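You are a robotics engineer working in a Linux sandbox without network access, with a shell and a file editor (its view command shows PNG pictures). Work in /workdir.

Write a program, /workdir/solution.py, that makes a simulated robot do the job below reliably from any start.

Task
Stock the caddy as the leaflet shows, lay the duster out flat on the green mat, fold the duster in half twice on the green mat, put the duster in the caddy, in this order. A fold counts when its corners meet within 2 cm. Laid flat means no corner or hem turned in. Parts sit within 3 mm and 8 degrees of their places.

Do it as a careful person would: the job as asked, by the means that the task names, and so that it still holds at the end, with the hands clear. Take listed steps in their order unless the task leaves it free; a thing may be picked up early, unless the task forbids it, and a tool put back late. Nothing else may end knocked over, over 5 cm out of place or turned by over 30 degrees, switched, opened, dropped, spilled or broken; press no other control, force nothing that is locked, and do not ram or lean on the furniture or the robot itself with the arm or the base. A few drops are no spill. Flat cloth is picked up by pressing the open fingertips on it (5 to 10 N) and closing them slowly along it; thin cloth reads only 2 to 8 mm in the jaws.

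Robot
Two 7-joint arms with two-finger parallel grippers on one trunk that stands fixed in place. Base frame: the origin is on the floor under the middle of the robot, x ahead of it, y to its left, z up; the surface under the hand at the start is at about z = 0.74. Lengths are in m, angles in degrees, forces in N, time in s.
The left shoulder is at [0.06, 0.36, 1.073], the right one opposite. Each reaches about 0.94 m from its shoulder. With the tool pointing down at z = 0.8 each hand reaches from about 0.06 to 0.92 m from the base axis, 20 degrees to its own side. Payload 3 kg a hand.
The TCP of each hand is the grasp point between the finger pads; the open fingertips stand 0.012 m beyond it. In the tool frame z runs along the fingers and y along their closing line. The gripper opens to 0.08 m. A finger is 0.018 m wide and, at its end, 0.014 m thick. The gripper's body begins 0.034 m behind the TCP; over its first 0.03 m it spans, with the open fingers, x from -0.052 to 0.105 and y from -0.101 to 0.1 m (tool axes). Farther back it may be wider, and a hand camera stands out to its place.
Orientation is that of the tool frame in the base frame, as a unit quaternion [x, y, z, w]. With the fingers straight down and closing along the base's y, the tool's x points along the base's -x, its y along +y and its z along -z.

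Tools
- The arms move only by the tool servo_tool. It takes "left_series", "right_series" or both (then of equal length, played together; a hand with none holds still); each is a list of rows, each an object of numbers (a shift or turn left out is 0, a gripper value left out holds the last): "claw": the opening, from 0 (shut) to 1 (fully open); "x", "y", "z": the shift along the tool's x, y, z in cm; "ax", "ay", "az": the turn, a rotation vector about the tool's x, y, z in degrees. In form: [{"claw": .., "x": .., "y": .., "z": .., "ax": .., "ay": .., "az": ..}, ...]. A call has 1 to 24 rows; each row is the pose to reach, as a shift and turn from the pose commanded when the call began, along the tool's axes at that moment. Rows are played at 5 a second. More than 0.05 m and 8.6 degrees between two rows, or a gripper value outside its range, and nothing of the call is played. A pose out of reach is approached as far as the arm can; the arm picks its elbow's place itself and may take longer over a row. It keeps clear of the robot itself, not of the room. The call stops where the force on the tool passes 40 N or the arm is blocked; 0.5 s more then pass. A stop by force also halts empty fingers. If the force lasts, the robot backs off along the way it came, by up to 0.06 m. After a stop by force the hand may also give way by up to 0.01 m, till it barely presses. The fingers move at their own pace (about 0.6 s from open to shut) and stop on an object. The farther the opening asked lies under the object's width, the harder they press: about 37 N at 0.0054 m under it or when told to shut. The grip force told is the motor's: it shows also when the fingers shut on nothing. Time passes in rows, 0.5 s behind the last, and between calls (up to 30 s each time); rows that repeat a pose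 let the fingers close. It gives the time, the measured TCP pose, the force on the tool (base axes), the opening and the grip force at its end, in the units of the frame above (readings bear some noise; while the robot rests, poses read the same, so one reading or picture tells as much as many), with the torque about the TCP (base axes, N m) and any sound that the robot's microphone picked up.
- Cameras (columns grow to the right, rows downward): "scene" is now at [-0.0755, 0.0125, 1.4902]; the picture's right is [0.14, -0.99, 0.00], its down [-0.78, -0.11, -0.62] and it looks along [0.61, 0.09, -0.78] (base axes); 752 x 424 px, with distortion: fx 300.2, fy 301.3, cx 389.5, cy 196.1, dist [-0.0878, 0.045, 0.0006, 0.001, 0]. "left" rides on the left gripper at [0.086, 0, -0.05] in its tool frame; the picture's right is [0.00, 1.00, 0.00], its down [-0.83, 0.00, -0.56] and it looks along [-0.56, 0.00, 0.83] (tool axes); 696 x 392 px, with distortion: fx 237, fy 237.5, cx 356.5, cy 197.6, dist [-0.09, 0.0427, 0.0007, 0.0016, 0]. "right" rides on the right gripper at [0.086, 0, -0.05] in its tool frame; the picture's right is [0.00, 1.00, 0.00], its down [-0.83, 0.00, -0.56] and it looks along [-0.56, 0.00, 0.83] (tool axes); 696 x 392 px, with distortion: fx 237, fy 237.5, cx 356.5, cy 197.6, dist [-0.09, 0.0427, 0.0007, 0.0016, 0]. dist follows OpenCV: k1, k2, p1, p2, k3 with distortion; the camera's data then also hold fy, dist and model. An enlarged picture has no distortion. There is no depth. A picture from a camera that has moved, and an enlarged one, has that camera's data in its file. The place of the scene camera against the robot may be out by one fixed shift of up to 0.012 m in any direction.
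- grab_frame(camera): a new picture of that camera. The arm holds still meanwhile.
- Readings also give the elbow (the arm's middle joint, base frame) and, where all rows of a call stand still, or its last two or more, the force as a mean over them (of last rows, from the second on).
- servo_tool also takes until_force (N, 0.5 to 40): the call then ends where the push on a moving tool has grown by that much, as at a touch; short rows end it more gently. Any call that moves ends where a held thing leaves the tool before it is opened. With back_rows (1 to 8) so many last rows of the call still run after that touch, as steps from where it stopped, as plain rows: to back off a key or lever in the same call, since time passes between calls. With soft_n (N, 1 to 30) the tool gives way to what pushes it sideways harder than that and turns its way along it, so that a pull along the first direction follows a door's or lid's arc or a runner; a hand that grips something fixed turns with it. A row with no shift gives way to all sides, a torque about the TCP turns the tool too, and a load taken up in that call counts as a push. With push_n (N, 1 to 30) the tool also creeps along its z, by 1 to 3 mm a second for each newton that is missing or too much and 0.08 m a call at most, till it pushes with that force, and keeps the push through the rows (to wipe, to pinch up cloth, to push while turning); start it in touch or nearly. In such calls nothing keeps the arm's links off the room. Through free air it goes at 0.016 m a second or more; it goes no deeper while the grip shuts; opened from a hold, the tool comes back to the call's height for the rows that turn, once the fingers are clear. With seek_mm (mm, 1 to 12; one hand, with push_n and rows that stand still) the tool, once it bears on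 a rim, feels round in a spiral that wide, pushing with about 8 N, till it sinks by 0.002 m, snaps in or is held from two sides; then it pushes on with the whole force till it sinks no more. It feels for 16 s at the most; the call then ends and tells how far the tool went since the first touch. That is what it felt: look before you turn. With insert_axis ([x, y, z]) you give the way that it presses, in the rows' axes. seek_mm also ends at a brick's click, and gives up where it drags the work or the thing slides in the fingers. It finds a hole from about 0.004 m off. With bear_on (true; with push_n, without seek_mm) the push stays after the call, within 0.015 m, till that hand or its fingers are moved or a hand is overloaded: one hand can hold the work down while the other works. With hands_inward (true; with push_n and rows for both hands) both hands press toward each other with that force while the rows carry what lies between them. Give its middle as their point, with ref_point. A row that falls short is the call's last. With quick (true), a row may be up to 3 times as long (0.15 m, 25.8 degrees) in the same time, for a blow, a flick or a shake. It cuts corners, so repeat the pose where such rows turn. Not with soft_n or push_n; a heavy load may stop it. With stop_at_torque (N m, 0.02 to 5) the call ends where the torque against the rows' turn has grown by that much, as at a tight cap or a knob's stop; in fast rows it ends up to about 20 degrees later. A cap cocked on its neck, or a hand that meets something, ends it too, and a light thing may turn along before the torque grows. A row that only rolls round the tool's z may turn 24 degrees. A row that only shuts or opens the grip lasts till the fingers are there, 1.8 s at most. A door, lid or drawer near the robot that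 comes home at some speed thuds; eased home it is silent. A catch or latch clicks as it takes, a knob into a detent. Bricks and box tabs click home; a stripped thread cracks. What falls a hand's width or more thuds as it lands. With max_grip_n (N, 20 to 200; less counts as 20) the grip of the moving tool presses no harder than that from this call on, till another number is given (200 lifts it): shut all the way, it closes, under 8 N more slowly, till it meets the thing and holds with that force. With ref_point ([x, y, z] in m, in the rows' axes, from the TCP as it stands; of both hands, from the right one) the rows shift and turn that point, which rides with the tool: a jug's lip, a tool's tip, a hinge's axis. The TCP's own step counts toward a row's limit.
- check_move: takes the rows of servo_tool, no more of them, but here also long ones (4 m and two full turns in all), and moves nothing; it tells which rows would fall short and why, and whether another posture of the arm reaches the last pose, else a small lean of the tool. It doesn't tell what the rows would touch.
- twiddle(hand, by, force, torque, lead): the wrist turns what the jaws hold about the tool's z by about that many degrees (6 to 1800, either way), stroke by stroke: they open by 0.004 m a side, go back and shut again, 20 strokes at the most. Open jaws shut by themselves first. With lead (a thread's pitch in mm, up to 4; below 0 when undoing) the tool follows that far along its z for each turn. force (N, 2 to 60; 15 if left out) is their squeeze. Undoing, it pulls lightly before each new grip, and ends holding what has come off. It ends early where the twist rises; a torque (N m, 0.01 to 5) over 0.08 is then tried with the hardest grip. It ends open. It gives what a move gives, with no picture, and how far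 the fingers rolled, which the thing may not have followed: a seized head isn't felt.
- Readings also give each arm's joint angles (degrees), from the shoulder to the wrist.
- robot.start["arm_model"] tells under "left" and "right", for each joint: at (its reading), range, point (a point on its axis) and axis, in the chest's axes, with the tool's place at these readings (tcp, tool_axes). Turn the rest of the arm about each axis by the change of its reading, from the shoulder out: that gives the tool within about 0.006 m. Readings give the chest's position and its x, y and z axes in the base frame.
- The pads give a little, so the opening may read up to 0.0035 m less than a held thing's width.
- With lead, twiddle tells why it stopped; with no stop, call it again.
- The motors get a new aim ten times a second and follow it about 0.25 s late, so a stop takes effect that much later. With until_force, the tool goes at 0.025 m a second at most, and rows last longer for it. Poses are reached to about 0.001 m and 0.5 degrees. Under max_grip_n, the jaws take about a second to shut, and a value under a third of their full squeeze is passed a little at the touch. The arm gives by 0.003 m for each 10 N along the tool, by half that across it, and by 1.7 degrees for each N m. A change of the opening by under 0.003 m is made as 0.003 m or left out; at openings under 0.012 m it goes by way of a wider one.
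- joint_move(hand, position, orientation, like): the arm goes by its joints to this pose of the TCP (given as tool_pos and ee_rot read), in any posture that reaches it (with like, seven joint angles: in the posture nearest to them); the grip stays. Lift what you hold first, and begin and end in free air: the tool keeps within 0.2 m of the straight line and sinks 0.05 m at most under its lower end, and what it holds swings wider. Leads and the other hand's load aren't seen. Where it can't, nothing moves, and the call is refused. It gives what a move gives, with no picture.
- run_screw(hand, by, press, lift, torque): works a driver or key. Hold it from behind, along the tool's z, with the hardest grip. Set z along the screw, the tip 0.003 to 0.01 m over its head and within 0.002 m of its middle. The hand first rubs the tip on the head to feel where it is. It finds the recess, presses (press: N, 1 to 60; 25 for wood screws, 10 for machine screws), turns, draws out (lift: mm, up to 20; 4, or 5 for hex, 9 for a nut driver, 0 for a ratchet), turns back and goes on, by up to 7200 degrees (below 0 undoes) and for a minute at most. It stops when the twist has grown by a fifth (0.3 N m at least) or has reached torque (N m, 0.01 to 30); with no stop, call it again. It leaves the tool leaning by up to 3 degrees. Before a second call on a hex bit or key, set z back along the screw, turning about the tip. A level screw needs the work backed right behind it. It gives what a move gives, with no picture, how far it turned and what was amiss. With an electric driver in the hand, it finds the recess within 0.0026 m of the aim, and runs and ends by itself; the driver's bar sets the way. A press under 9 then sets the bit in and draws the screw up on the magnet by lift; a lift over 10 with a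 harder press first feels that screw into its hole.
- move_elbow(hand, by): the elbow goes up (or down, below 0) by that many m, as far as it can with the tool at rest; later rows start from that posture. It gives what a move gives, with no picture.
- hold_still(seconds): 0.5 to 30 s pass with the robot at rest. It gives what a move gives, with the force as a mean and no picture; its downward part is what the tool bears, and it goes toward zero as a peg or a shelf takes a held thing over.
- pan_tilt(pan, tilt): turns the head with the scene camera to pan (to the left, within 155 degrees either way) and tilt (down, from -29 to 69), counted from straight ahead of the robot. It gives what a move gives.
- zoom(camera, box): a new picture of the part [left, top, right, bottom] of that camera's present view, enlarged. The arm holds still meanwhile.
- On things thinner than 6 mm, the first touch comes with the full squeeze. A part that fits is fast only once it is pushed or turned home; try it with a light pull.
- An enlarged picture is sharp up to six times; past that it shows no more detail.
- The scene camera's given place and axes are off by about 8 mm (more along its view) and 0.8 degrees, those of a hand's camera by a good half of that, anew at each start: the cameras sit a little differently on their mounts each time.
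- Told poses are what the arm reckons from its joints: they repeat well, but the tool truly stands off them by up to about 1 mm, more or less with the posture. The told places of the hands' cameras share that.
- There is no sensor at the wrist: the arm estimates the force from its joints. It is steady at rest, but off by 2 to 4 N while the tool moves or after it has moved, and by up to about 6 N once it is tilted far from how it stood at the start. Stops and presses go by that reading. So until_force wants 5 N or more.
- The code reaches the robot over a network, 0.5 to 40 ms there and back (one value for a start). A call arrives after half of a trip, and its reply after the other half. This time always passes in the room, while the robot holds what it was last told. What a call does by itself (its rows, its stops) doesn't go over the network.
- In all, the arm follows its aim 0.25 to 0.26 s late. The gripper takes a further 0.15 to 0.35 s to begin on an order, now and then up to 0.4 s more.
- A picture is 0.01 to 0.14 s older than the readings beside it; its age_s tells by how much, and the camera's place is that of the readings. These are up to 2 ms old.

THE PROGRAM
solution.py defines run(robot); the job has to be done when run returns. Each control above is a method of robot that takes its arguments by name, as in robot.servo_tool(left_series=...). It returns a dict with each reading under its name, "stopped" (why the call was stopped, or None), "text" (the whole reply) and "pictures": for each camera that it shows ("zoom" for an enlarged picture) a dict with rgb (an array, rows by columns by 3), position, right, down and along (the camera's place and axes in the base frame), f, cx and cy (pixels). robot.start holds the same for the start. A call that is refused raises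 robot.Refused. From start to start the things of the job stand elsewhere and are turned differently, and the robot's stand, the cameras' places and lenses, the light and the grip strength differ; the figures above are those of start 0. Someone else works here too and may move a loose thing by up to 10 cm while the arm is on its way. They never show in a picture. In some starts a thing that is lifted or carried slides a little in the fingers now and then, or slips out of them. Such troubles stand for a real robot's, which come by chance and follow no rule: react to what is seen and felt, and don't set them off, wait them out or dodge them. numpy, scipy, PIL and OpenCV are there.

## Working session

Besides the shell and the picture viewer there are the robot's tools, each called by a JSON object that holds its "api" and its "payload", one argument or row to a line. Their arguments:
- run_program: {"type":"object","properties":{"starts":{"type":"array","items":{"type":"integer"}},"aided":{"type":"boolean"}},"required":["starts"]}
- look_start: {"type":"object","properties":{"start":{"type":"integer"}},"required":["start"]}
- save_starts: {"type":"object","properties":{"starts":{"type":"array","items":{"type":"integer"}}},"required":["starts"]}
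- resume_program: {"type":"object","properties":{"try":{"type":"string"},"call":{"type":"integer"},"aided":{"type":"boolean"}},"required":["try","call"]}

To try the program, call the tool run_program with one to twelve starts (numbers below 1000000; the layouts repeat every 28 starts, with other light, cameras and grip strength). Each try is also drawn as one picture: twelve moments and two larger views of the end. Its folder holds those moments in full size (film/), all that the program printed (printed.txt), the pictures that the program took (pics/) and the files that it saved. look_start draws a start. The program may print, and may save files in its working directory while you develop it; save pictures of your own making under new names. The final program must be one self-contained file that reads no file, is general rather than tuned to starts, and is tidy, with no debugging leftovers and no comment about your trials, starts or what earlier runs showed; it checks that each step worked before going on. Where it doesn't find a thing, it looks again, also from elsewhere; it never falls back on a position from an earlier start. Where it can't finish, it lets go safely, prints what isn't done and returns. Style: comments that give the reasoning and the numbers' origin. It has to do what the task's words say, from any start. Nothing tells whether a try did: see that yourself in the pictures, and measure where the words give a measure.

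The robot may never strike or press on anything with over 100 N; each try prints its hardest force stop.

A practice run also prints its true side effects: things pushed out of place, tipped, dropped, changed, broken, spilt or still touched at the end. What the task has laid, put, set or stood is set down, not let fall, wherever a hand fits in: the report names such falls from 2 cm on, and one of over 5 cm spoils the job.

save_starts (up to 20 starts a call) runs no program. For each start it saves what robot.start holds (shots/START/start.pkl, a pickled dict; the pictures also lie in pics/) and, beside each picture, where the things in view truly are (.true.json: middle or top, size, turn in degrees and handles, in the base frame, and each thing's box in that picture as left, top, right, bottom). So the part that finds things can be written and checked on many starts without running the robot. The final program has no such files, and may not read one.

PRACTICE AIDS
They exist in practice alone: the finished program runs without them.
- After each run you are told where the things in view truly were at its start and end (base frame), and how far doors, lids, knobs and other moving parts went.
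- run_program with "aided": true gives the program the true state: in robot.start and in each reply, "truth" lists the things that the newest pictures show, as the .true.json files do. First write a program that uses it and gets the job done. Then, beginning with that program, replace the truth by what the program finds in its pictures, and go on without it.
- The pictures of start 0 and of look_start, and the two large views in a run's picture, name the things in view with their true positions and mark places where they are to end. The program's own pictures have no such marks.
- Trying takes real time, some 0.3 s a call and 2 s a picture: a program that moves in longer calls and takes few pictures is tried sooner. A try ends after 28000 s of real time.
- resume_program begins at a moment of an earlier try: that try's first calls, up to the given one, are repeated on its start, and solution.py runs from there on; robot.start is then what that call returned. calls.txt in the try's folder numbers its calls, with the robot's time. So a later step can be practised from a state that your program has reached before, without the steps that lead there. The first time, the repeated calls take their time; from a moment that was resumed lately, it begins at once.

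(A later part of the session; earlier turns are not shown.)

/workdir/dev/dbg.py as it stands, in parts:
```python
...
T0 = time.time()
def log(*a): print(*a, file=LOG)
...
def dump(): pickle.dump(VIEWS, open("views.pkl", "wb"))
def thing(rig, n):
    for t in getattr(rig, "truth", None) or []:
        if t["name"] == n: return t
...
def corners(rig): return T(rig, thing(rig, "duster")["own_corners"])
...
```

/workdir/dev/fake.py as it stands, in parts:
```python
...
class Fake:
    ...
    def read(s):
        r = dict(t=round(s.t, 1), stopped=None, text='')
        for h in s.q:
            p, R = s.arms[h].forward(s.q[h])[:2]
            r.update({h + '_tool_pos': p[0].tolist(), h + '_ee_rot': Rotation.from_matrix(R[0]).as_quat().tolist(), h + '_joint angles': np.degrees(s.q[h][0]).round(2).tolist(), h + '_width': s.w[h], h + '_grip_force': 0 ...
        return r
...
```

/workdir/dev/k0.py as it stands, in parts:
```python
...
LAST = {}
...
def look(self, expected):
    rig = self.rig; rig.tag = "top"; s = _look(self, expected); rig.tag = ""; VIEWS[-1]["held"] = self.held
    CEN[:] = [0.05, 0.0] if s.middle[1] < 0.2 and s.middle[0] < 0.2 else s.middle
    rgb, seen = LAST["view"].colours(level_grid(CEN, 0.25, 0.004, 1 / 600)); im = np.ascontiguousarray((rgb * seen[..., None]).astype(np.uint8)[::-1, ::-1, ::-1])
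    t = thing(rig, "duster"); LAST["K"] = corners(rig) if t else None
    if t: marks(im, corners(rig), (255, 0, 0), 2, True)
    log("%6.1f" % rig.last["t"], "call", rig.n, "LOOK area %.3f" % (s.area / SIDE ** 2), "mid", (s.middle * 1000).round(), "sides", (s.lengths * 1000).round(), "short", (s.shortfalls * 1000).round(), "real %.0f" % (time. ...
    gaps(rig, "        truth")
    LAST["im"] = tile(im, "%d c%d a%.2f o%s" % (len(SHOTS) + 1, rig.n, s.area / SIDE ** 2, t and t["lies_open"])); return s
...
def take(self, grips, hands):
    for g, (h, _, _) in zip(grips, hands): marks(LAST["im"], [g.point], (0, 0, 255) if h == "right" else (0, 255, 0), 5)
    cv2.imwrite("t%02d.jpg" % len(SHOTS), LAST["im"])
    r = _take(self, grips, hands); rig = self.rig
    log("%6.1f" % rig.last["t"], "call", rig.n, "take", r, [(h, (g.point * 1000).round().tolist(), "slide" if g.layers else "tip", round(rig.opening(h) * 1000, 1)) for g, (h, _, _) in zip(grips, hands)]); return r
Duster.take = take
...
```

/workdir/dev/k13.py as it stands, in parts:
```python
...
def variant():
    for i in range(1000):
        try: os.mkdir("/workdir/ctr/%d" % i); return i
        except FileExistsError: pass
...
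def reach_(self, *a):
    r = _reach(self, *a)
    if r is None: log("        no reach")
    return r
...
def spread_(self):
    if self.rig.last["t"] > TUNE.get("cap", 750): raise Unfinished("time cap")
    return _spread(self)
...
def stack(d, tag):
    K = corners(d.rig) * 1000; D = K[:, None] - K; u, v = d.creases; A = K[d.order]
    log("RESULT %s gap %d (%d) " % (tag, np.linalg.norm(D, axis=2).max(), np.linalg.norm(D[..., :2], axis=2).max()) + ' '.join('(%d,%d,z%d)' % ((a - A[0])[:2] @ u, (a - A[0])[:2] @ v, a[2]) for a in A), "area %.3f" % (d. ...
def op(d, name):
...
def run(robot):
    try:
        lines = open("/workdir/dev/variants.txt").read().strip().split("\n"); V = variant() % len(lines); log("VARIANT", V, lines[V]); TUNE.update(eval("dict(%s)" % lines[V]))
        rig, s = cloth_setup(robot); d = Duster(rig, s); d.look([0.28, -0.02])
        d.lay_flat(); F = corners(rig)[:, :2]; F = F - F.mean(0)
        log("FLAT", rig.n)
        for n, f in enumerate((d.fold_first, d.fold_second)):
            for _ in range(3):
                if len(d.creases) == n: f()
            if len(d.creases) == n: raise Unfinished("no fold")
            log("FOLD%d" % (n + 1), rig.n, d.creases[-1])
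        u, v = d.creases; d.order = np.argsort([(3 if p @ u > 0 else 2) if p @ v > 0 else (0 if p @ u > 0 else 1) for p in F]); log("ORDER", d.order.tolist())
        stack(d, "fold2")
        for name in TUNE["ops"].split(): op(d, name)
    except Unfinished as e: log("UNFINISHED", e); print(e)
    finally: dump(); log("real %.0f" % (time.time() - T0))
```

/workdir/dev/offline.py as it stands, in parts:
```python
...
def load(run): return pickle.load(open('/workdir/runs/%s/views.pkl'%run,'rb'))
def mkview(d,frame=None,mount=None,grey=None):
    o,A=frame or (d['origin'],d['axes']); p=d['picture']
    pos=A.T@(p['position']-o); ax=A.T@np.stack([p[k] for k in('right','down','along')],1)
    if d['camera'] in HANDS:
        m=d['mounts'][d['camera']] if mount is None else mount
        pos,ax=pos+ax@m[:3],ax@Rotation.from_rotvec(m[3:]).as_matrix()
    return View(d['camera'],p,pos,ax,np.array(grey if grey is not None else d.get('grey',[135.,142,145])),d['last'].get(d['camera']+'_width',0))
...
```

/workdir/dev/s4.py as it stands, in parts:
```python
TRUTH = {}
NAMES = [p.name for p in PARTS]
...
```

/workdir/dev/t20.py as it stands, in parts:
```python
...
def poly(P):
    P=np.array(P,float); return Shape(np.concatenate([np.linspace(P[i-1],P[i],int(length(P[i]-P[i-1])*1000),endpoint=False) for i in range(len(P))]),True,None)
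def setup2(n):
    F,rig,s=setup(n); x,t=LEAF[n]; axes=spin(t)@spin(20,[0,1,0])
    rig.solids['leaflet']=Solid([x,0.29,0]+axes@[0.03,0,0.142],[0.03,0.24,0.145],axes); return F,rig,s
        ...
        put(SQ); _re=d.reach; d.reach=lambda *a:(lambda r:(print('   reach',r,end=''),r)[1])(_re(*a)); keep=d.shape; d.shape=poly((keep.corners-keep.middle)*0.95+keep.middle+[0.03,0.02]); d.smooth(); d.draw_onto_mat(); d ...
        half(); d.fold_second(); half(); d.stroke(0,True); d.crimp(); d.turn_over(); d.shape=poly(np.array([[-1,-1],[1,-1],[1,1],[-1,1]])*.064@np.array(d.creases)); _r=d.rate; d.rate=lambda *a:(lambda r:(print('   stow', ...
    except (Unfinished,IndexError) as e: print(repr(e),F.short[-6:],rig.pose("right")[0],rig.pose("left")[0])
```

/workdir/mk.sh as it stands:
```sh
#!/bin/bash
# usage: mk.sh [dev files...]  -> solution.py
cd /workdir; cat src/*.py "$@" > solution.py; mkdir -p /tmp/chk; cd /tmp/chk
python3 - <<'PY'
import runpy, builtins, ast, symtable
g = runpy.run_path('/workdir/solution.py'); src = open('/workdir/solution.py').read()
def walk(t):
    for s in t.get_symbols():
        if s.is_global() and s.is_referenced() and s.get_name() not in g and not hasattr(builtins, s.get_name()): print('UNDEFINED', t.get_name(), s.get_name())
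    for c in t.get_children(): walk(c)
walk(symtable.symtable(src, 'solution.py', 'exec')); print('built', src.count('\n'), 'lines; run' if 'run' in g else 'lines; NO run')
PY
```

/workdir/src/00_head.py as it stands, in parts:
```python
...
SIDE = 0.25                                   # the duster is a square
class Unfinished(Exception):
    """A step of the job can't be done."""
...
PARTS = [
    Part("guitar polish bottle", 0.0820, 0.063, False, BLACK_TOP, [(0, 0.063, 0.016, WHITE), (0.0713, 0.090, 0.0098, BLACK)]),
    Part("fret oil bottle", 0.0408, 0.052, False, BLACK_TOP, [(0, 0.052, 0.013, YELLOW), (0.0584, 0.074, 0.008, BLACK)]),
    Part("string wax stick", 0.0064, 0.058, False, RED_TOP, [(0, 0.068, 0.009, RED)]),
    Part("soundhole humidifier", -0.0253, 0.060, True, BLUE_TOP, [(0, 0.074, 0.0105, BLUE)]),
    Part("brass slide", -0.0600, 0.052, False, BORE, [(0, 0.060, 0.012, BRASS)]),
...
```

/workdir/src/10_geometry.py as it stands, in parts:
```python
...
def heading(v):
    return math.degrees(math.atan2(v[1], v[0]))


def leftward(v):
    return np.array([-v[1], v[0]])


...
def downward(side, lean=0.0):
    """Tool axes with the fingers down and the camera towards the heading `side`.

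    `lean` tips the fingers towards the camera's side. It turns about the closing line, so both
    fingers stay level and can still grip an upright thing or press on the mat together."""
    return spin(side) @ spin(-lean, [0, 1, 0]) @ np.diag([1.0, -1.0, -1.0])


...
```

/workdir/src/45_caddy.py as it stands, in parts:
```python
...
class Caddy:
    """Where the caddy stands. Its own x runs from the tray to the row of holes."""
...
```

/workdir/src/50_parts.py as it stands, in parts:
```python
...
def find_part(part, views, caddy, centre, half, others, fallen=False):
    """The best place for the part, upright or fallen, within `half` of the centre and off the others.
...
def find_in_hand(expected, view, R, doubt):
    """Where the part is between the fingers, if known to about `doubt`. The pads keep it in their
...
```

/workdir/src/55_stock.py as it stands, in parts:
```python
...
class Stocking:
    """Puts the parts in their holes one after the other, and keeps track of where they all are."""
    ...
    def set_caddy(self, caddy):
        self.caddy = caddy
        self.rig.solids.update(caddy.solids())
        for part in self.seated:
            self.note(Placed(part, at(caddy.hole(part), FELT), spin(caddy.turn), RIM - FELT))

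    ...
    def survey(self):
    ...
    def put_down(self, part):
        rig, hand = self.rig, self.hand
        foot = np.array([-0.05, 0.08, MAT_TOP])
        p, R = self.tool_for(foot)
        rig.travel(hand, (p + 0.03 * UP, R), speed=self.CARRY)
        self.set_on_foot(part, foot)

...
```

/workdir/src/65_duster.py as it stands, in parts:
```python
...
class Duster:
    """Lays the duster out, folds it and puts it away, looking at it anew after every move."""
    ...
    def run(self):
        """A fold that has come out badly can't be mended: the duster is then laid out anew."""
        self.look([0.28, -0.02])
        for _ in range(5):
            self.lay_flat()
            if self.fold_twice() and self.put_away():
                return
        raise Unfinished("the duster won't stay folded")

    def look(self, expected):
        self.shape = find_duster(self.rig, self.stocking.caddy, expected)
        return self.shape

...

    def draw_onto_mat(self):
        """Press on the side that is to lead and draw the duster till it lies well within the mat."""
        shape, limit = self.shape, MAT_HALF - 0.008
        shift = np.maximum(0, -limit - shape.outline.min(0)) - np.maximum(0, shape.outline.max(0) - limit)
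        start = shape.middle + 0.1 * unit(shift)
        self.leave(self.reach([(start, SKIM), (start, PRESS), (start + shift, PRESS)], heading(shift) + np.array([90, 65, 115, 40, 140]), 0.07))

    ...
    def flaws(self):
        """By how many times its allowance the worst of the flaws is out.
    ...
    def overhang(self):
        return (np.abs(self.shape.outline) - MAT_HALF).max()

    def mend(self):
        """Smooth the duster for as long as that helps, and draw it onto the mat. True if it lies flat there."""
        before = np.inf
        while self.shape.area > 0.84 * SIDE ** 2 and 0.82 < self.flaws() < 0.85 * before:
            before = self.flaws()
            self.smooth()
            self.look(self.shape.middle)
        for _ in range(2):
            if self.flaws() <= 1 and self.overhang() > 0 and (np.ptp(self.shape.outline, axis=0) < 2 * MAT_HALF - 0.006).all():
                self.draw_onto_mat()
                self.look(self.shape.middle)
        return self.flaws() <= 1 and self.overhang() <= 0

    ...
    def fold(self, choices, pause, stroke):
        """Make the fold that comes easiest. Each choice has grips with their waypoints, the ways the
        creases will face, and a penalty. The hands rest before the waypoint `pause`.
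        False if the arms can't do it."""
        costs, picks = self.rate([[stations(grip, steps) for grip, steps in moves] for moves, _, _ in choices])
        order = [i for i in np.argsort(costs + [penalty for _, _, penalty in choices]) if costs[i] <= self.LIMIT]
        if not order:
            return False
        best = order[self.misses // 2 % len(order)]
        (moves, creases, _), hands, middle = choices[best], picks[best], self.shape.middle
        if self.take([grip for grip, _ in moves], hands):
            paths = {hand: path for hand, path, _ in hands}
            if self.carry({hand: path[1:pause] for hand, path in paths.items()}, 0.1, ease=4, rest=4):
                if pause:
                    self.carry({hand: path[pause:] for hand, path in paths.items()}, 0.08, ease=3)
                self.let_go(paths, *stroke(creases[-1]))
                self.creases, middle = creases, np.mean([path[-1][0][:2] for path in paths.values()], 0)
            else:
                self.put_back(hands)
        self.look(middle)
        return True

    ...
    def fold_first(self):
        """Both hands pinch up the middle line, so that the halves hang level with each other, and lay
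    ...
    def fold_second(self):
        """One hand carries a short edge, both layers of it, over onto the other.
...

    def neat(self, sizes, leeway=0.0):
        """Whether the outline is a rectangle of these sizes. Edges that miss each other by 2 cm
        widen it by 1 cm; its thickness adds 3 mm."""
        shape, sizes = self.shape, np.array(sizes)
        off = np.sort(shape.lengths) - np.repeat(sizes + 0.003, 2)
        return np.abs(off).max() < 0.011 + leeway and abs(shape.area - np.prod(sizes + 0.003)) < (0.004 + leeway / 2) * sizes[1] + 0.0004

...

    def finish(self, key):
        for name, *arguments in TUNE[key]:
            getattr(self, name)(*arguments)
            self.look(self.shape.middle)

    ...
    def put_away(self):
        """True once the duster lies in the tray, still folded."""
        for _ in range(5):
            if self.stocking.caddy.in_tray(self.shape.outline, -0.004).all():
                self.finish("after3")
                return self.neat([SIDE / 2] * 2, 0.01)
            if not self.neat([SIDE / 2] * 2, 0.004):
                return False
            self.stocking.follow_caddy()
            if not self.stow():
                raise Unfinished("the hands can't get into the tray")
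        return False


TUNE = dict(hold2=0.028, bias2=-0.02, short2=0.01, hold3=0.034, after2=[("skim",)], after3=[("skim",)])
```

```bash
cd /workdir && python3 - <<'EOF'
p='src/65_duster.py'; s=open(p).read()
def rep(a,b):
    global s
    assert s.count(a)>=1, a
    s=s.replace(a,b)
i=s.index("    def neat(self"); j=s.index("    def finish(self")
s=s[:i]+'''    def neat(self, long, leeway=0.0):
        """Whether the outline is a rectangle, half the duster's size wide and this long. Its thickness
        adds 3 mm, and edges that miss each other by 2 cm add 1 cm more."""
        shape, sizes = self.shape, np.array([SIDE / 2, long]) + 0.003
        return (np.abs(np.sort(shape.lengths) - np.repeat(sizes, 2)).max() < 0.011 + leeway
                and abs(shape.area - sizes.prod()) / sizes.sum() < 0.0035 + leeway / 2)

    def fold_twice(self):
        """True once the duster lies on the mat in four even layers."""
        for _ in range(10):
            if len(self.creases) == 2:
                self.finish("after2")
                return self.neat(SIDE / 2) and self.overhang() <= 0
            if not ((self.neat(SIDE) and self.fold_second()) if self.creases else (self.flat() and self.fold_first())):
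                break
        return False

'''+s[j:]
rep("self.neat([SIDE / 2] * 2, ","self.neat(SIDE / 2, ")
rep('''    def mend(self):''','''    def flat(self):
        return self.flaws() <= 1 and self.overhang() <= 0

    def mend(self):''')
rep('''                self.look(self.shape.middle)
        return self.flaws() <= 1 and self.overhang() <= 0
''','''                self.look(self.shape.middle)
        return self.flat()
''')
rep('''        if not order:
            return False
''','''        if not order:
            self.misses += 1
            return False
''')
open(p,'w').write(s)
EOF
sed -i 's/g\.layers/g.edge/' dev/k0.py
sed -n '1,/^def prepare/p' dev/s4.py | sed '$d' > dev/s5.py
cat > dev/w1.py <<'EOF'
import os
def variant():
    for i in range(1000):
        try: os.mkdir("/workdir/ctr/%d" % i); return i
        except FileExistsError: pass
DEV = dict(cap=850, scap=420, lenient=True, stock=True)
def noted(name):
    f = getattr(Duster, name)
    def g(self, *a):
        log("        " + name, *a); return f(self, *a)
    setattr(Duster, name, g)
for name in ("smooth", "peel", "draw_onto_mat", "put_away"): noted(name)
_reach = Duster.reach
def reach_(self, *a):
    r = _reach(self, *a)
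    if r is None: log("        no reach")
    return r
Duster.reach = reach_
_spread = Duster.spread
def spread_(self):
    if self.rig.last["t"] > DEV["cap"]: raise Unfinished("time cap")
    return _spread(self)
Duster.spread = spread_
def stack(d, tag):
    if not thing(d.rig, "duster"): return
    K = corners(d.rig) * 1000; D = K[:, None] - K; u, v = d.creases; A = K[d.order]
    log("RESULT %s gap %d (%d) " % (tag, np.linalg.norm(D, axis=2).max(), np.linalg.norm(D[..., :2], axis=2).max()) + ' '.join('(%d,%d,z%d)' % ((a - A[0])[:2] @ u, (a - A[0])[:2] @ v, a[2]) for a in A), "area %.3f" % (d.shape.area / SIDE ** 2), (d.shape.lengths * 1000).round().astype(int).tolist(), (d.shape.shortfalls * 1000).round().astype(int).tolist())
_lf = Duster.lay_flat
def lf(self):
    _lf(self); log("FLAT", self.rig.n)
    if thing(self.rig, "duster"): F = corners(self.rig)[:, :2]; self.F = F - F.mean(0)
Duster.lay_flat = lf
_f0 = Duster.fold
def f0(self, *a):
    n = self.creases; r = _f0(self, *a)
    if self.creases is not n:
        if len(n) < 2: log("FOLD%d" % len(self.creases), self.rig.n, self.creases[-1])
        if len(n) == 1 and hasattr(self, "F"):
            u, v = self.creases; self.order = np.argsort([(3 if p @ u > 0 else 2) if p @ v > 0 else (0 if p @ u > 0 else 1) for p in self.F])
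        if len(n): stack(self, "fold2" if len(n) == 1 else "stow")
    return r
Duster.fold = f0
def finish(self, key):
    for name, *arguments in TUNE[key]:
        getattr(self, name)(*arguments); self.look(self.shape.middle); stack(self, "  %s%s" % (name, arguments or ""))
if "TUNE" in globals() and "after2" in TUNE: Duster.finish = finish
_neat = Duster.neat
def neat(self, *a):
    r = _neat(self, *a)
    if not r: log("RESULT NOT NEAT", a, "area %.3f" % (self.shape.area / SIDE ** 2), (self.shape.lengths * 1000).round())
    return r or DEV["lenient"]
Duster.neat = neat
_srun = Stocking.run
def srun(self):
    try:
        if not DEV["stock"]: raise Unfinished("skipped")
        _srun(self); log("STOCKED t %.0f" % self.rig.last["t"])
    except Unfinished as e:
        log("STOCKING FAILED", e); print("stocking failed:", e)
        if len(self.rig.loads[self.hand]): self.put_down(self.held.part)
        if self.caddy is None: self.survey()
        self.seated = list(PARTS); self.set_caddy(self.caddy)
Stocking.run = srun
_appr = Stocking.approach
def appr(self, placed):
    if self.rig.last["t"] > DEV["scap"]: raise Unfinished("time cap")
    return _appr(self, placed)
Stocking.approach = appr
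_cal = calibrate
def calibrate(rig, hand, move_mat):
    r = _cal(rig, hand, move_mat); log("fine" if move_mat else "second", rig.origin, heading(rig.axes[:, 0]), rig.mounts[hand]); return r
_run = run
def run(robot):
    try:
        lines = open("/workdir/dev/variants.txt").read().strip().split("\n"); V = variant() % len(lines); log("VARIANT", V, lines[V]); v = eval("dict(%s)" % lines[V]); DEV.update(v)
        if "TUNE" in globals(): TUNE.update(v)
        for t in robot.start.get("truth") or []:
            if t["name"] in NAMES: TRUTH[t["name"]] = t
        _run(robot)
    finally: dump(); log("real %.0f" % (time.time() - T0))
EOF
cat > dev/variants.txt <<'EOF'
after2=[("skim",),("press",0.004,0)], after3=[("skim",),("press",0.004,0)]
after2=[("skim",),("press",0.024,0)], hold3=0.024, after3=[("skim",),("press",0.024,0)]
after2=[("skim",),("press",0.028,0.006)], hold3=0.028, after3=[("skim",),("press",0.028,0.006)]
EOF
./mk.sh; sed -i 's/d.stroke(0,True); d.crimp(); d.turn_over(); d.shape=poly(np.array(\[\[-1,-1\],\[1,-1\],\[1,1\],\[-1,1\]\])\*.064@np.array(d.creases));/d.skim(); d.press(.028,.006); print(d.neat(.125));/; s/d.stroke(.02,True); print/d.skim(); d.press(.028,.006); print/' dev/t20.py; python3 dev/t20.py 7 2>&1 | cut -c1-200 | tail -8; cat dev/fake.py | head -40; head -30 dev/t21.py
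```

```text
UNDEFINED top side
UNDEFINED top x
UNDEFINED top y
built 2138 lines; run
   fold [(0, [0.2, 1.0], 0.1, -4.8), (1, [0.2, 1.0], 0.1, -1.1), (4, [-0.2, -1.0], 0.9, 2.8)]
   reach left   reach leftTrue
   stow [0.8 0.8]
   fold [(1, [0.0, 1.0], 0.8, -2.0), (0, [-1.0, 0.0], 0.8, 1.0)]
   stow [0.8 0.8]
   stow [2.5 2.7 2.7 1.2 2.4 0.4 1.7 0.8]
   reach right   stow [3.4 0.7 4.9 0.  4.7]
   reach left  t 454.89999999998633 []
"""A kinematic stand-in for the robot: checks rows and planning without the simulator."""
import pickle, numpy as np, json, glob
from scipy.spatial.transform import Rotation
class Fake:
    class Refused(Exception): pass
    def __init__(s, n, S):
        s.start = pickle.load(open('/workdir/shots/%d/start.pkl' % n, 'rb')); s.S = S
        s.arms = {h: S.Arm(s.start['arm_model'][h], np.array(s.start['chest position']), np.eye(3)) for h in S.HANDS}
        s.q = {h: np.radians(s.start[h + '_joint angles'])[None] for h in S.HANDS}; s.w = {h: 0.08 for h in S.HANDS}; s.t = 0; s.trace = []; s.short = []
        s.T = {}
        for f in glob.glob('/workdir/shots/%d/pics/*.true.json' % n):
            for t in json.load(open(f))['things']: s.T[t['name']] = t
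    def read(s):
        r = dict(t=round(s.t, 1), stopped=None, text='')
        for h in s.q:
            p, R = s.arms[h].forward(s.q[h])[:2]
            r.update({h + '_tool_pos': p[0].tolist(), h + '_ee_rot': Rotation.from_matrix(R[0]).as_quat().tolist(), h + '_joint angles': np.degrees(s.q[h][0]).round(2).tolist(), h + '_width': s.w[h], h + '_grip_force': 0, h + '_ft_force': [0, 0, 0]})
        return r
    def servo_tool(s, left_series=None, right_series=None, **k):
        ser = {h: x for h, x in (('left', left_series), ('right', right_series)) if x}
        base = {h: [a[0] for a in s.arms[h].forward(s.q[h])[:2]] for h in ser}; prev = dict(base)
        n = len(next(iter(ser.values()))); assert 1 <= n <= 24 and all(len(x) == n for x in ser.values())
        for i in range(n):
            for h, rows in ser.items():
                g = rows[i].get; p0, R0 = base[h]
                p = p0 + R0 @ np.array([g('x', 0), g('y', 0), g('z', 0)]) / 100; R = R0 @ Rotation.from_rotvec([g('ax', 0), g('ay', 0), g('az', 0)], degrees=True).as_matrix()
                assert np.linalg.norm(p - prev[h][0]) < 0.05 + 1e-9 or s.short, 'shift'
                assert s.S.angle_between(R, prev[h][1]) < 8.6 or s.short, 'turn'
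                prev[h] = p, R
                s.q[h], m = s.arms[h].solve(p[None], R[None], s.q[h], 5)
                if m[0] > 0.003: s.short.append((round(s.t, 1), h, round(float(m[0]), 3)))
                if 'claw' in rows[i]: s.w[h] = rows[i]['claw'] * 0.08
            s.t += 0.2; s.trace.append((s.t, dict(s.q), dict(s.w)))
        s.t += 0.5
        return s.read()
    def hold_still(s, seconds): s.t += seconds; return s.read()
    def joint_move(s, hand, position, orientation, like): s.q[hand] = np.radians(like)[None]; return s.read()
exec(open('/workdir/dev/offline.py').read())
import time, fake
def setup(n):
    F=fake.Fake(n,S); rig=Rig(F); rig.set_frame(*truth_frame(n)); keep_out(rig); rig.solids.pop('unseen')
    s=Stocking(rig,'left'); s.seated=list(PARTS); s.set_caddy(Caddy([0.01,0.306],0)); return F,rig,s
if __name__=='__main__':
  for n in map(int,sys.argv[1:]):
    F,rig,s=setup(n); print('layout',n,[rig.arms[h].shoulder.round(2) for h in HANDS])
    xs=np.arange(-0.16,0.25,0.04); ys=np.arange(0.16,-0.17,-0.04)
    for z in (0.0175,0.30):
      for side in (90,0):
        print(' z',z,'side',side,'(closing along %s)'%('x' if side==90 else 'y'),' left | right ; cols x',xs.round(2))
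        for y in ys:
            row=''
            for h in HANDS:
                c=np.min([rig.weigh(h,[[(np.array([x,y,z]),downward(side+f))] for x in xs],0.04)[0] for f in (0,180)],0)
                row+=' '.join('%3d'%min(99,v) for v in c)+'   | '
            print('  y %5.2f '%y,row)
```

```bash
cd /workdir && cat dev/offline.py | head -20; cat > dev/t50.py <<'EOF'
src=open('/workdir/dev/t20.py').read().split("for n in map")[0]; exec(src)
import pickle
os.chdir('/tmp')
for n in map(int,sys.argv[1:]):
    F,rig,s=setup2(n); d=Duster(rig,s); rig.n=0; d.has_cloth=lambda h: True; s.follow_caddy=lambda: None
    K=np.array([[-1,-1],[1,-1],[1,1],[-1,1]])
    if hasattr(S,'LAST'): S.LAST.update(im=np.zeros((300,300,3),np.uint8),K=np.random.rand(4,3))
    S.thing=lambda *a: dict(own_corners=np.random.rand(4,3),lies_open=1,top_z=1)
    def look(e):
        c=d.creases
        d.shape=poly(K*.1275) if not c else poly(K*[.064,.1275]@np.array([c[0],leftward(c[0])])) if len(c)==1 else poly(K*.064@np.array(c)+([-.03,.31] if e[1]>.2 else 0))
    d.look=look; d.run(); print(n,'done',F.t,F.short[:3])
EOF
./mk.sh dev/dbg.py dev/k0.py dev/s5.py dev/w1.py && python3 dev/t50.py 7 && tail -12 /tmp/log.txt /workdir/log.txt /tmp/chk/log.txt 2>/dev/null | cut -c1-200
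```

```text
import sys,pickle,os; sys.path[:0]=['/workdir','/workdir/dev']
os.chdir('/tmp'); import solution as S; os.chdir('/workdir')
import numpy as np, cv2
from solution import *
def truth_frame(n):
    import json,glob
    for f in glob.glob('/workdir/shots/%d/pics/*.true.json'%(n%28)):
        for t in json.load(open(f))['things']:
            if t['name']=='green mat': return np.array(t['top'])-[0,0,0.002], spin(t['yaw']-90)
def load(run): return pickle.load(open('/workdir/runs/%s/views.pkl'%run,'rb'))
def mkview(d,frame=None,mount=None,grey=None):
    o,A=frame or (d['origin'],d['axes']); p=d['picture']
    pos=A.T@(p['position']-o); ax=A.T@np.stack([p[k] for k in('right','down','along')],1)
    if d['camera'] in HANDS:
        m=d['mounts'][d['camera']] if mount is None else mount
        pos,ax=pos+ax@m[:3],ax@Rotation.from_rotvec(m[3:]).as_matrix()
    return View(d['camera'],p,pos,ax,np.array(grey if grey is not None else d.get('grey',[135.,142,145])),d['last'].get(d['camera']+'_width',0))
def bgr(v): return np.ascontiguousarray(np.clip(v.rgb if hasattr(v,'rgb') else v,0,255).astype(np.uint8)[:,:,::-1])
def dots(im,v,P,col=(0,0,255),r=1,k=1):
    for u in v.pixels(np.reshape(P,(-1,3)))[0]:
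UNDEFINED top side
UNDEFINED top x
UNDEFINED top y
UNDEFINED top p
built 2375 lines; run
7 done 112.50000000000082 []
```

```bash
cd /workdir && cat > dev/t51.py <<'EOF'
exec(open('/workdir/dev/offline.py').read())
import time
V=load('024_start14'); print([ (i,v['tag']) for i,v in enumerate(V)][:16])
views=[mkview(v) for v in V if v['tag'].startswith('survey') or v['tag']==''][-6:]
idx=[i for i,v in enumerate(V) if 'dist' not in v['picture'] and v['camera']!='scene'][:3]; views=[mkview(V[i]) for i in idx]; print(idx)
for part in PARTS:
    t=time.time(); r=find_part(part,views,Caddy([.01,.306],0),*Stocking.FIELD,[]); f=find_part(part,views,Caddy([.01,.306],0),*Stocking.FIELD,[],True); print(part.name,r.foot.round(3),round(r.score,2),round(f.score,2),'%.1f'%(time.time()-t))
t=time.time(); print(find_in_hand(r,views[0],downward(0),0.002).score,time.time()-t)
EOF
python3 dev/t51.py; rm -rf ctr/*
```

```text
[(0, ''), (1, ''), (2, ''), (3, ''), (4, ''), (5, ''), (6, ''), (7, ''), (8, ''), (9, ''), (10, ''), (11, ''), (12, ''), (13, ''), (14, ''), (15, '')]
[32, 34, 36]
guitar polish bottle [0.179 0.279 0.   ] 0.47 0.24 6.3
fret oil bottle [0.036 0.451 0.001] 0.49 0.17 1.9
string wax stick [0.176 0.469 0.   ] 0.88 0.39 1.6
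soundhole humidifier [0.223 0.436 0.   ] 0.93 0.38 2.8
brass slide [0.035 0.45  0.001] 0.44 0.33 3.7
graphite tube [0.175 0.426 0.001] 0.84 0.32 6.8
1.0 0.03194069862365723
```

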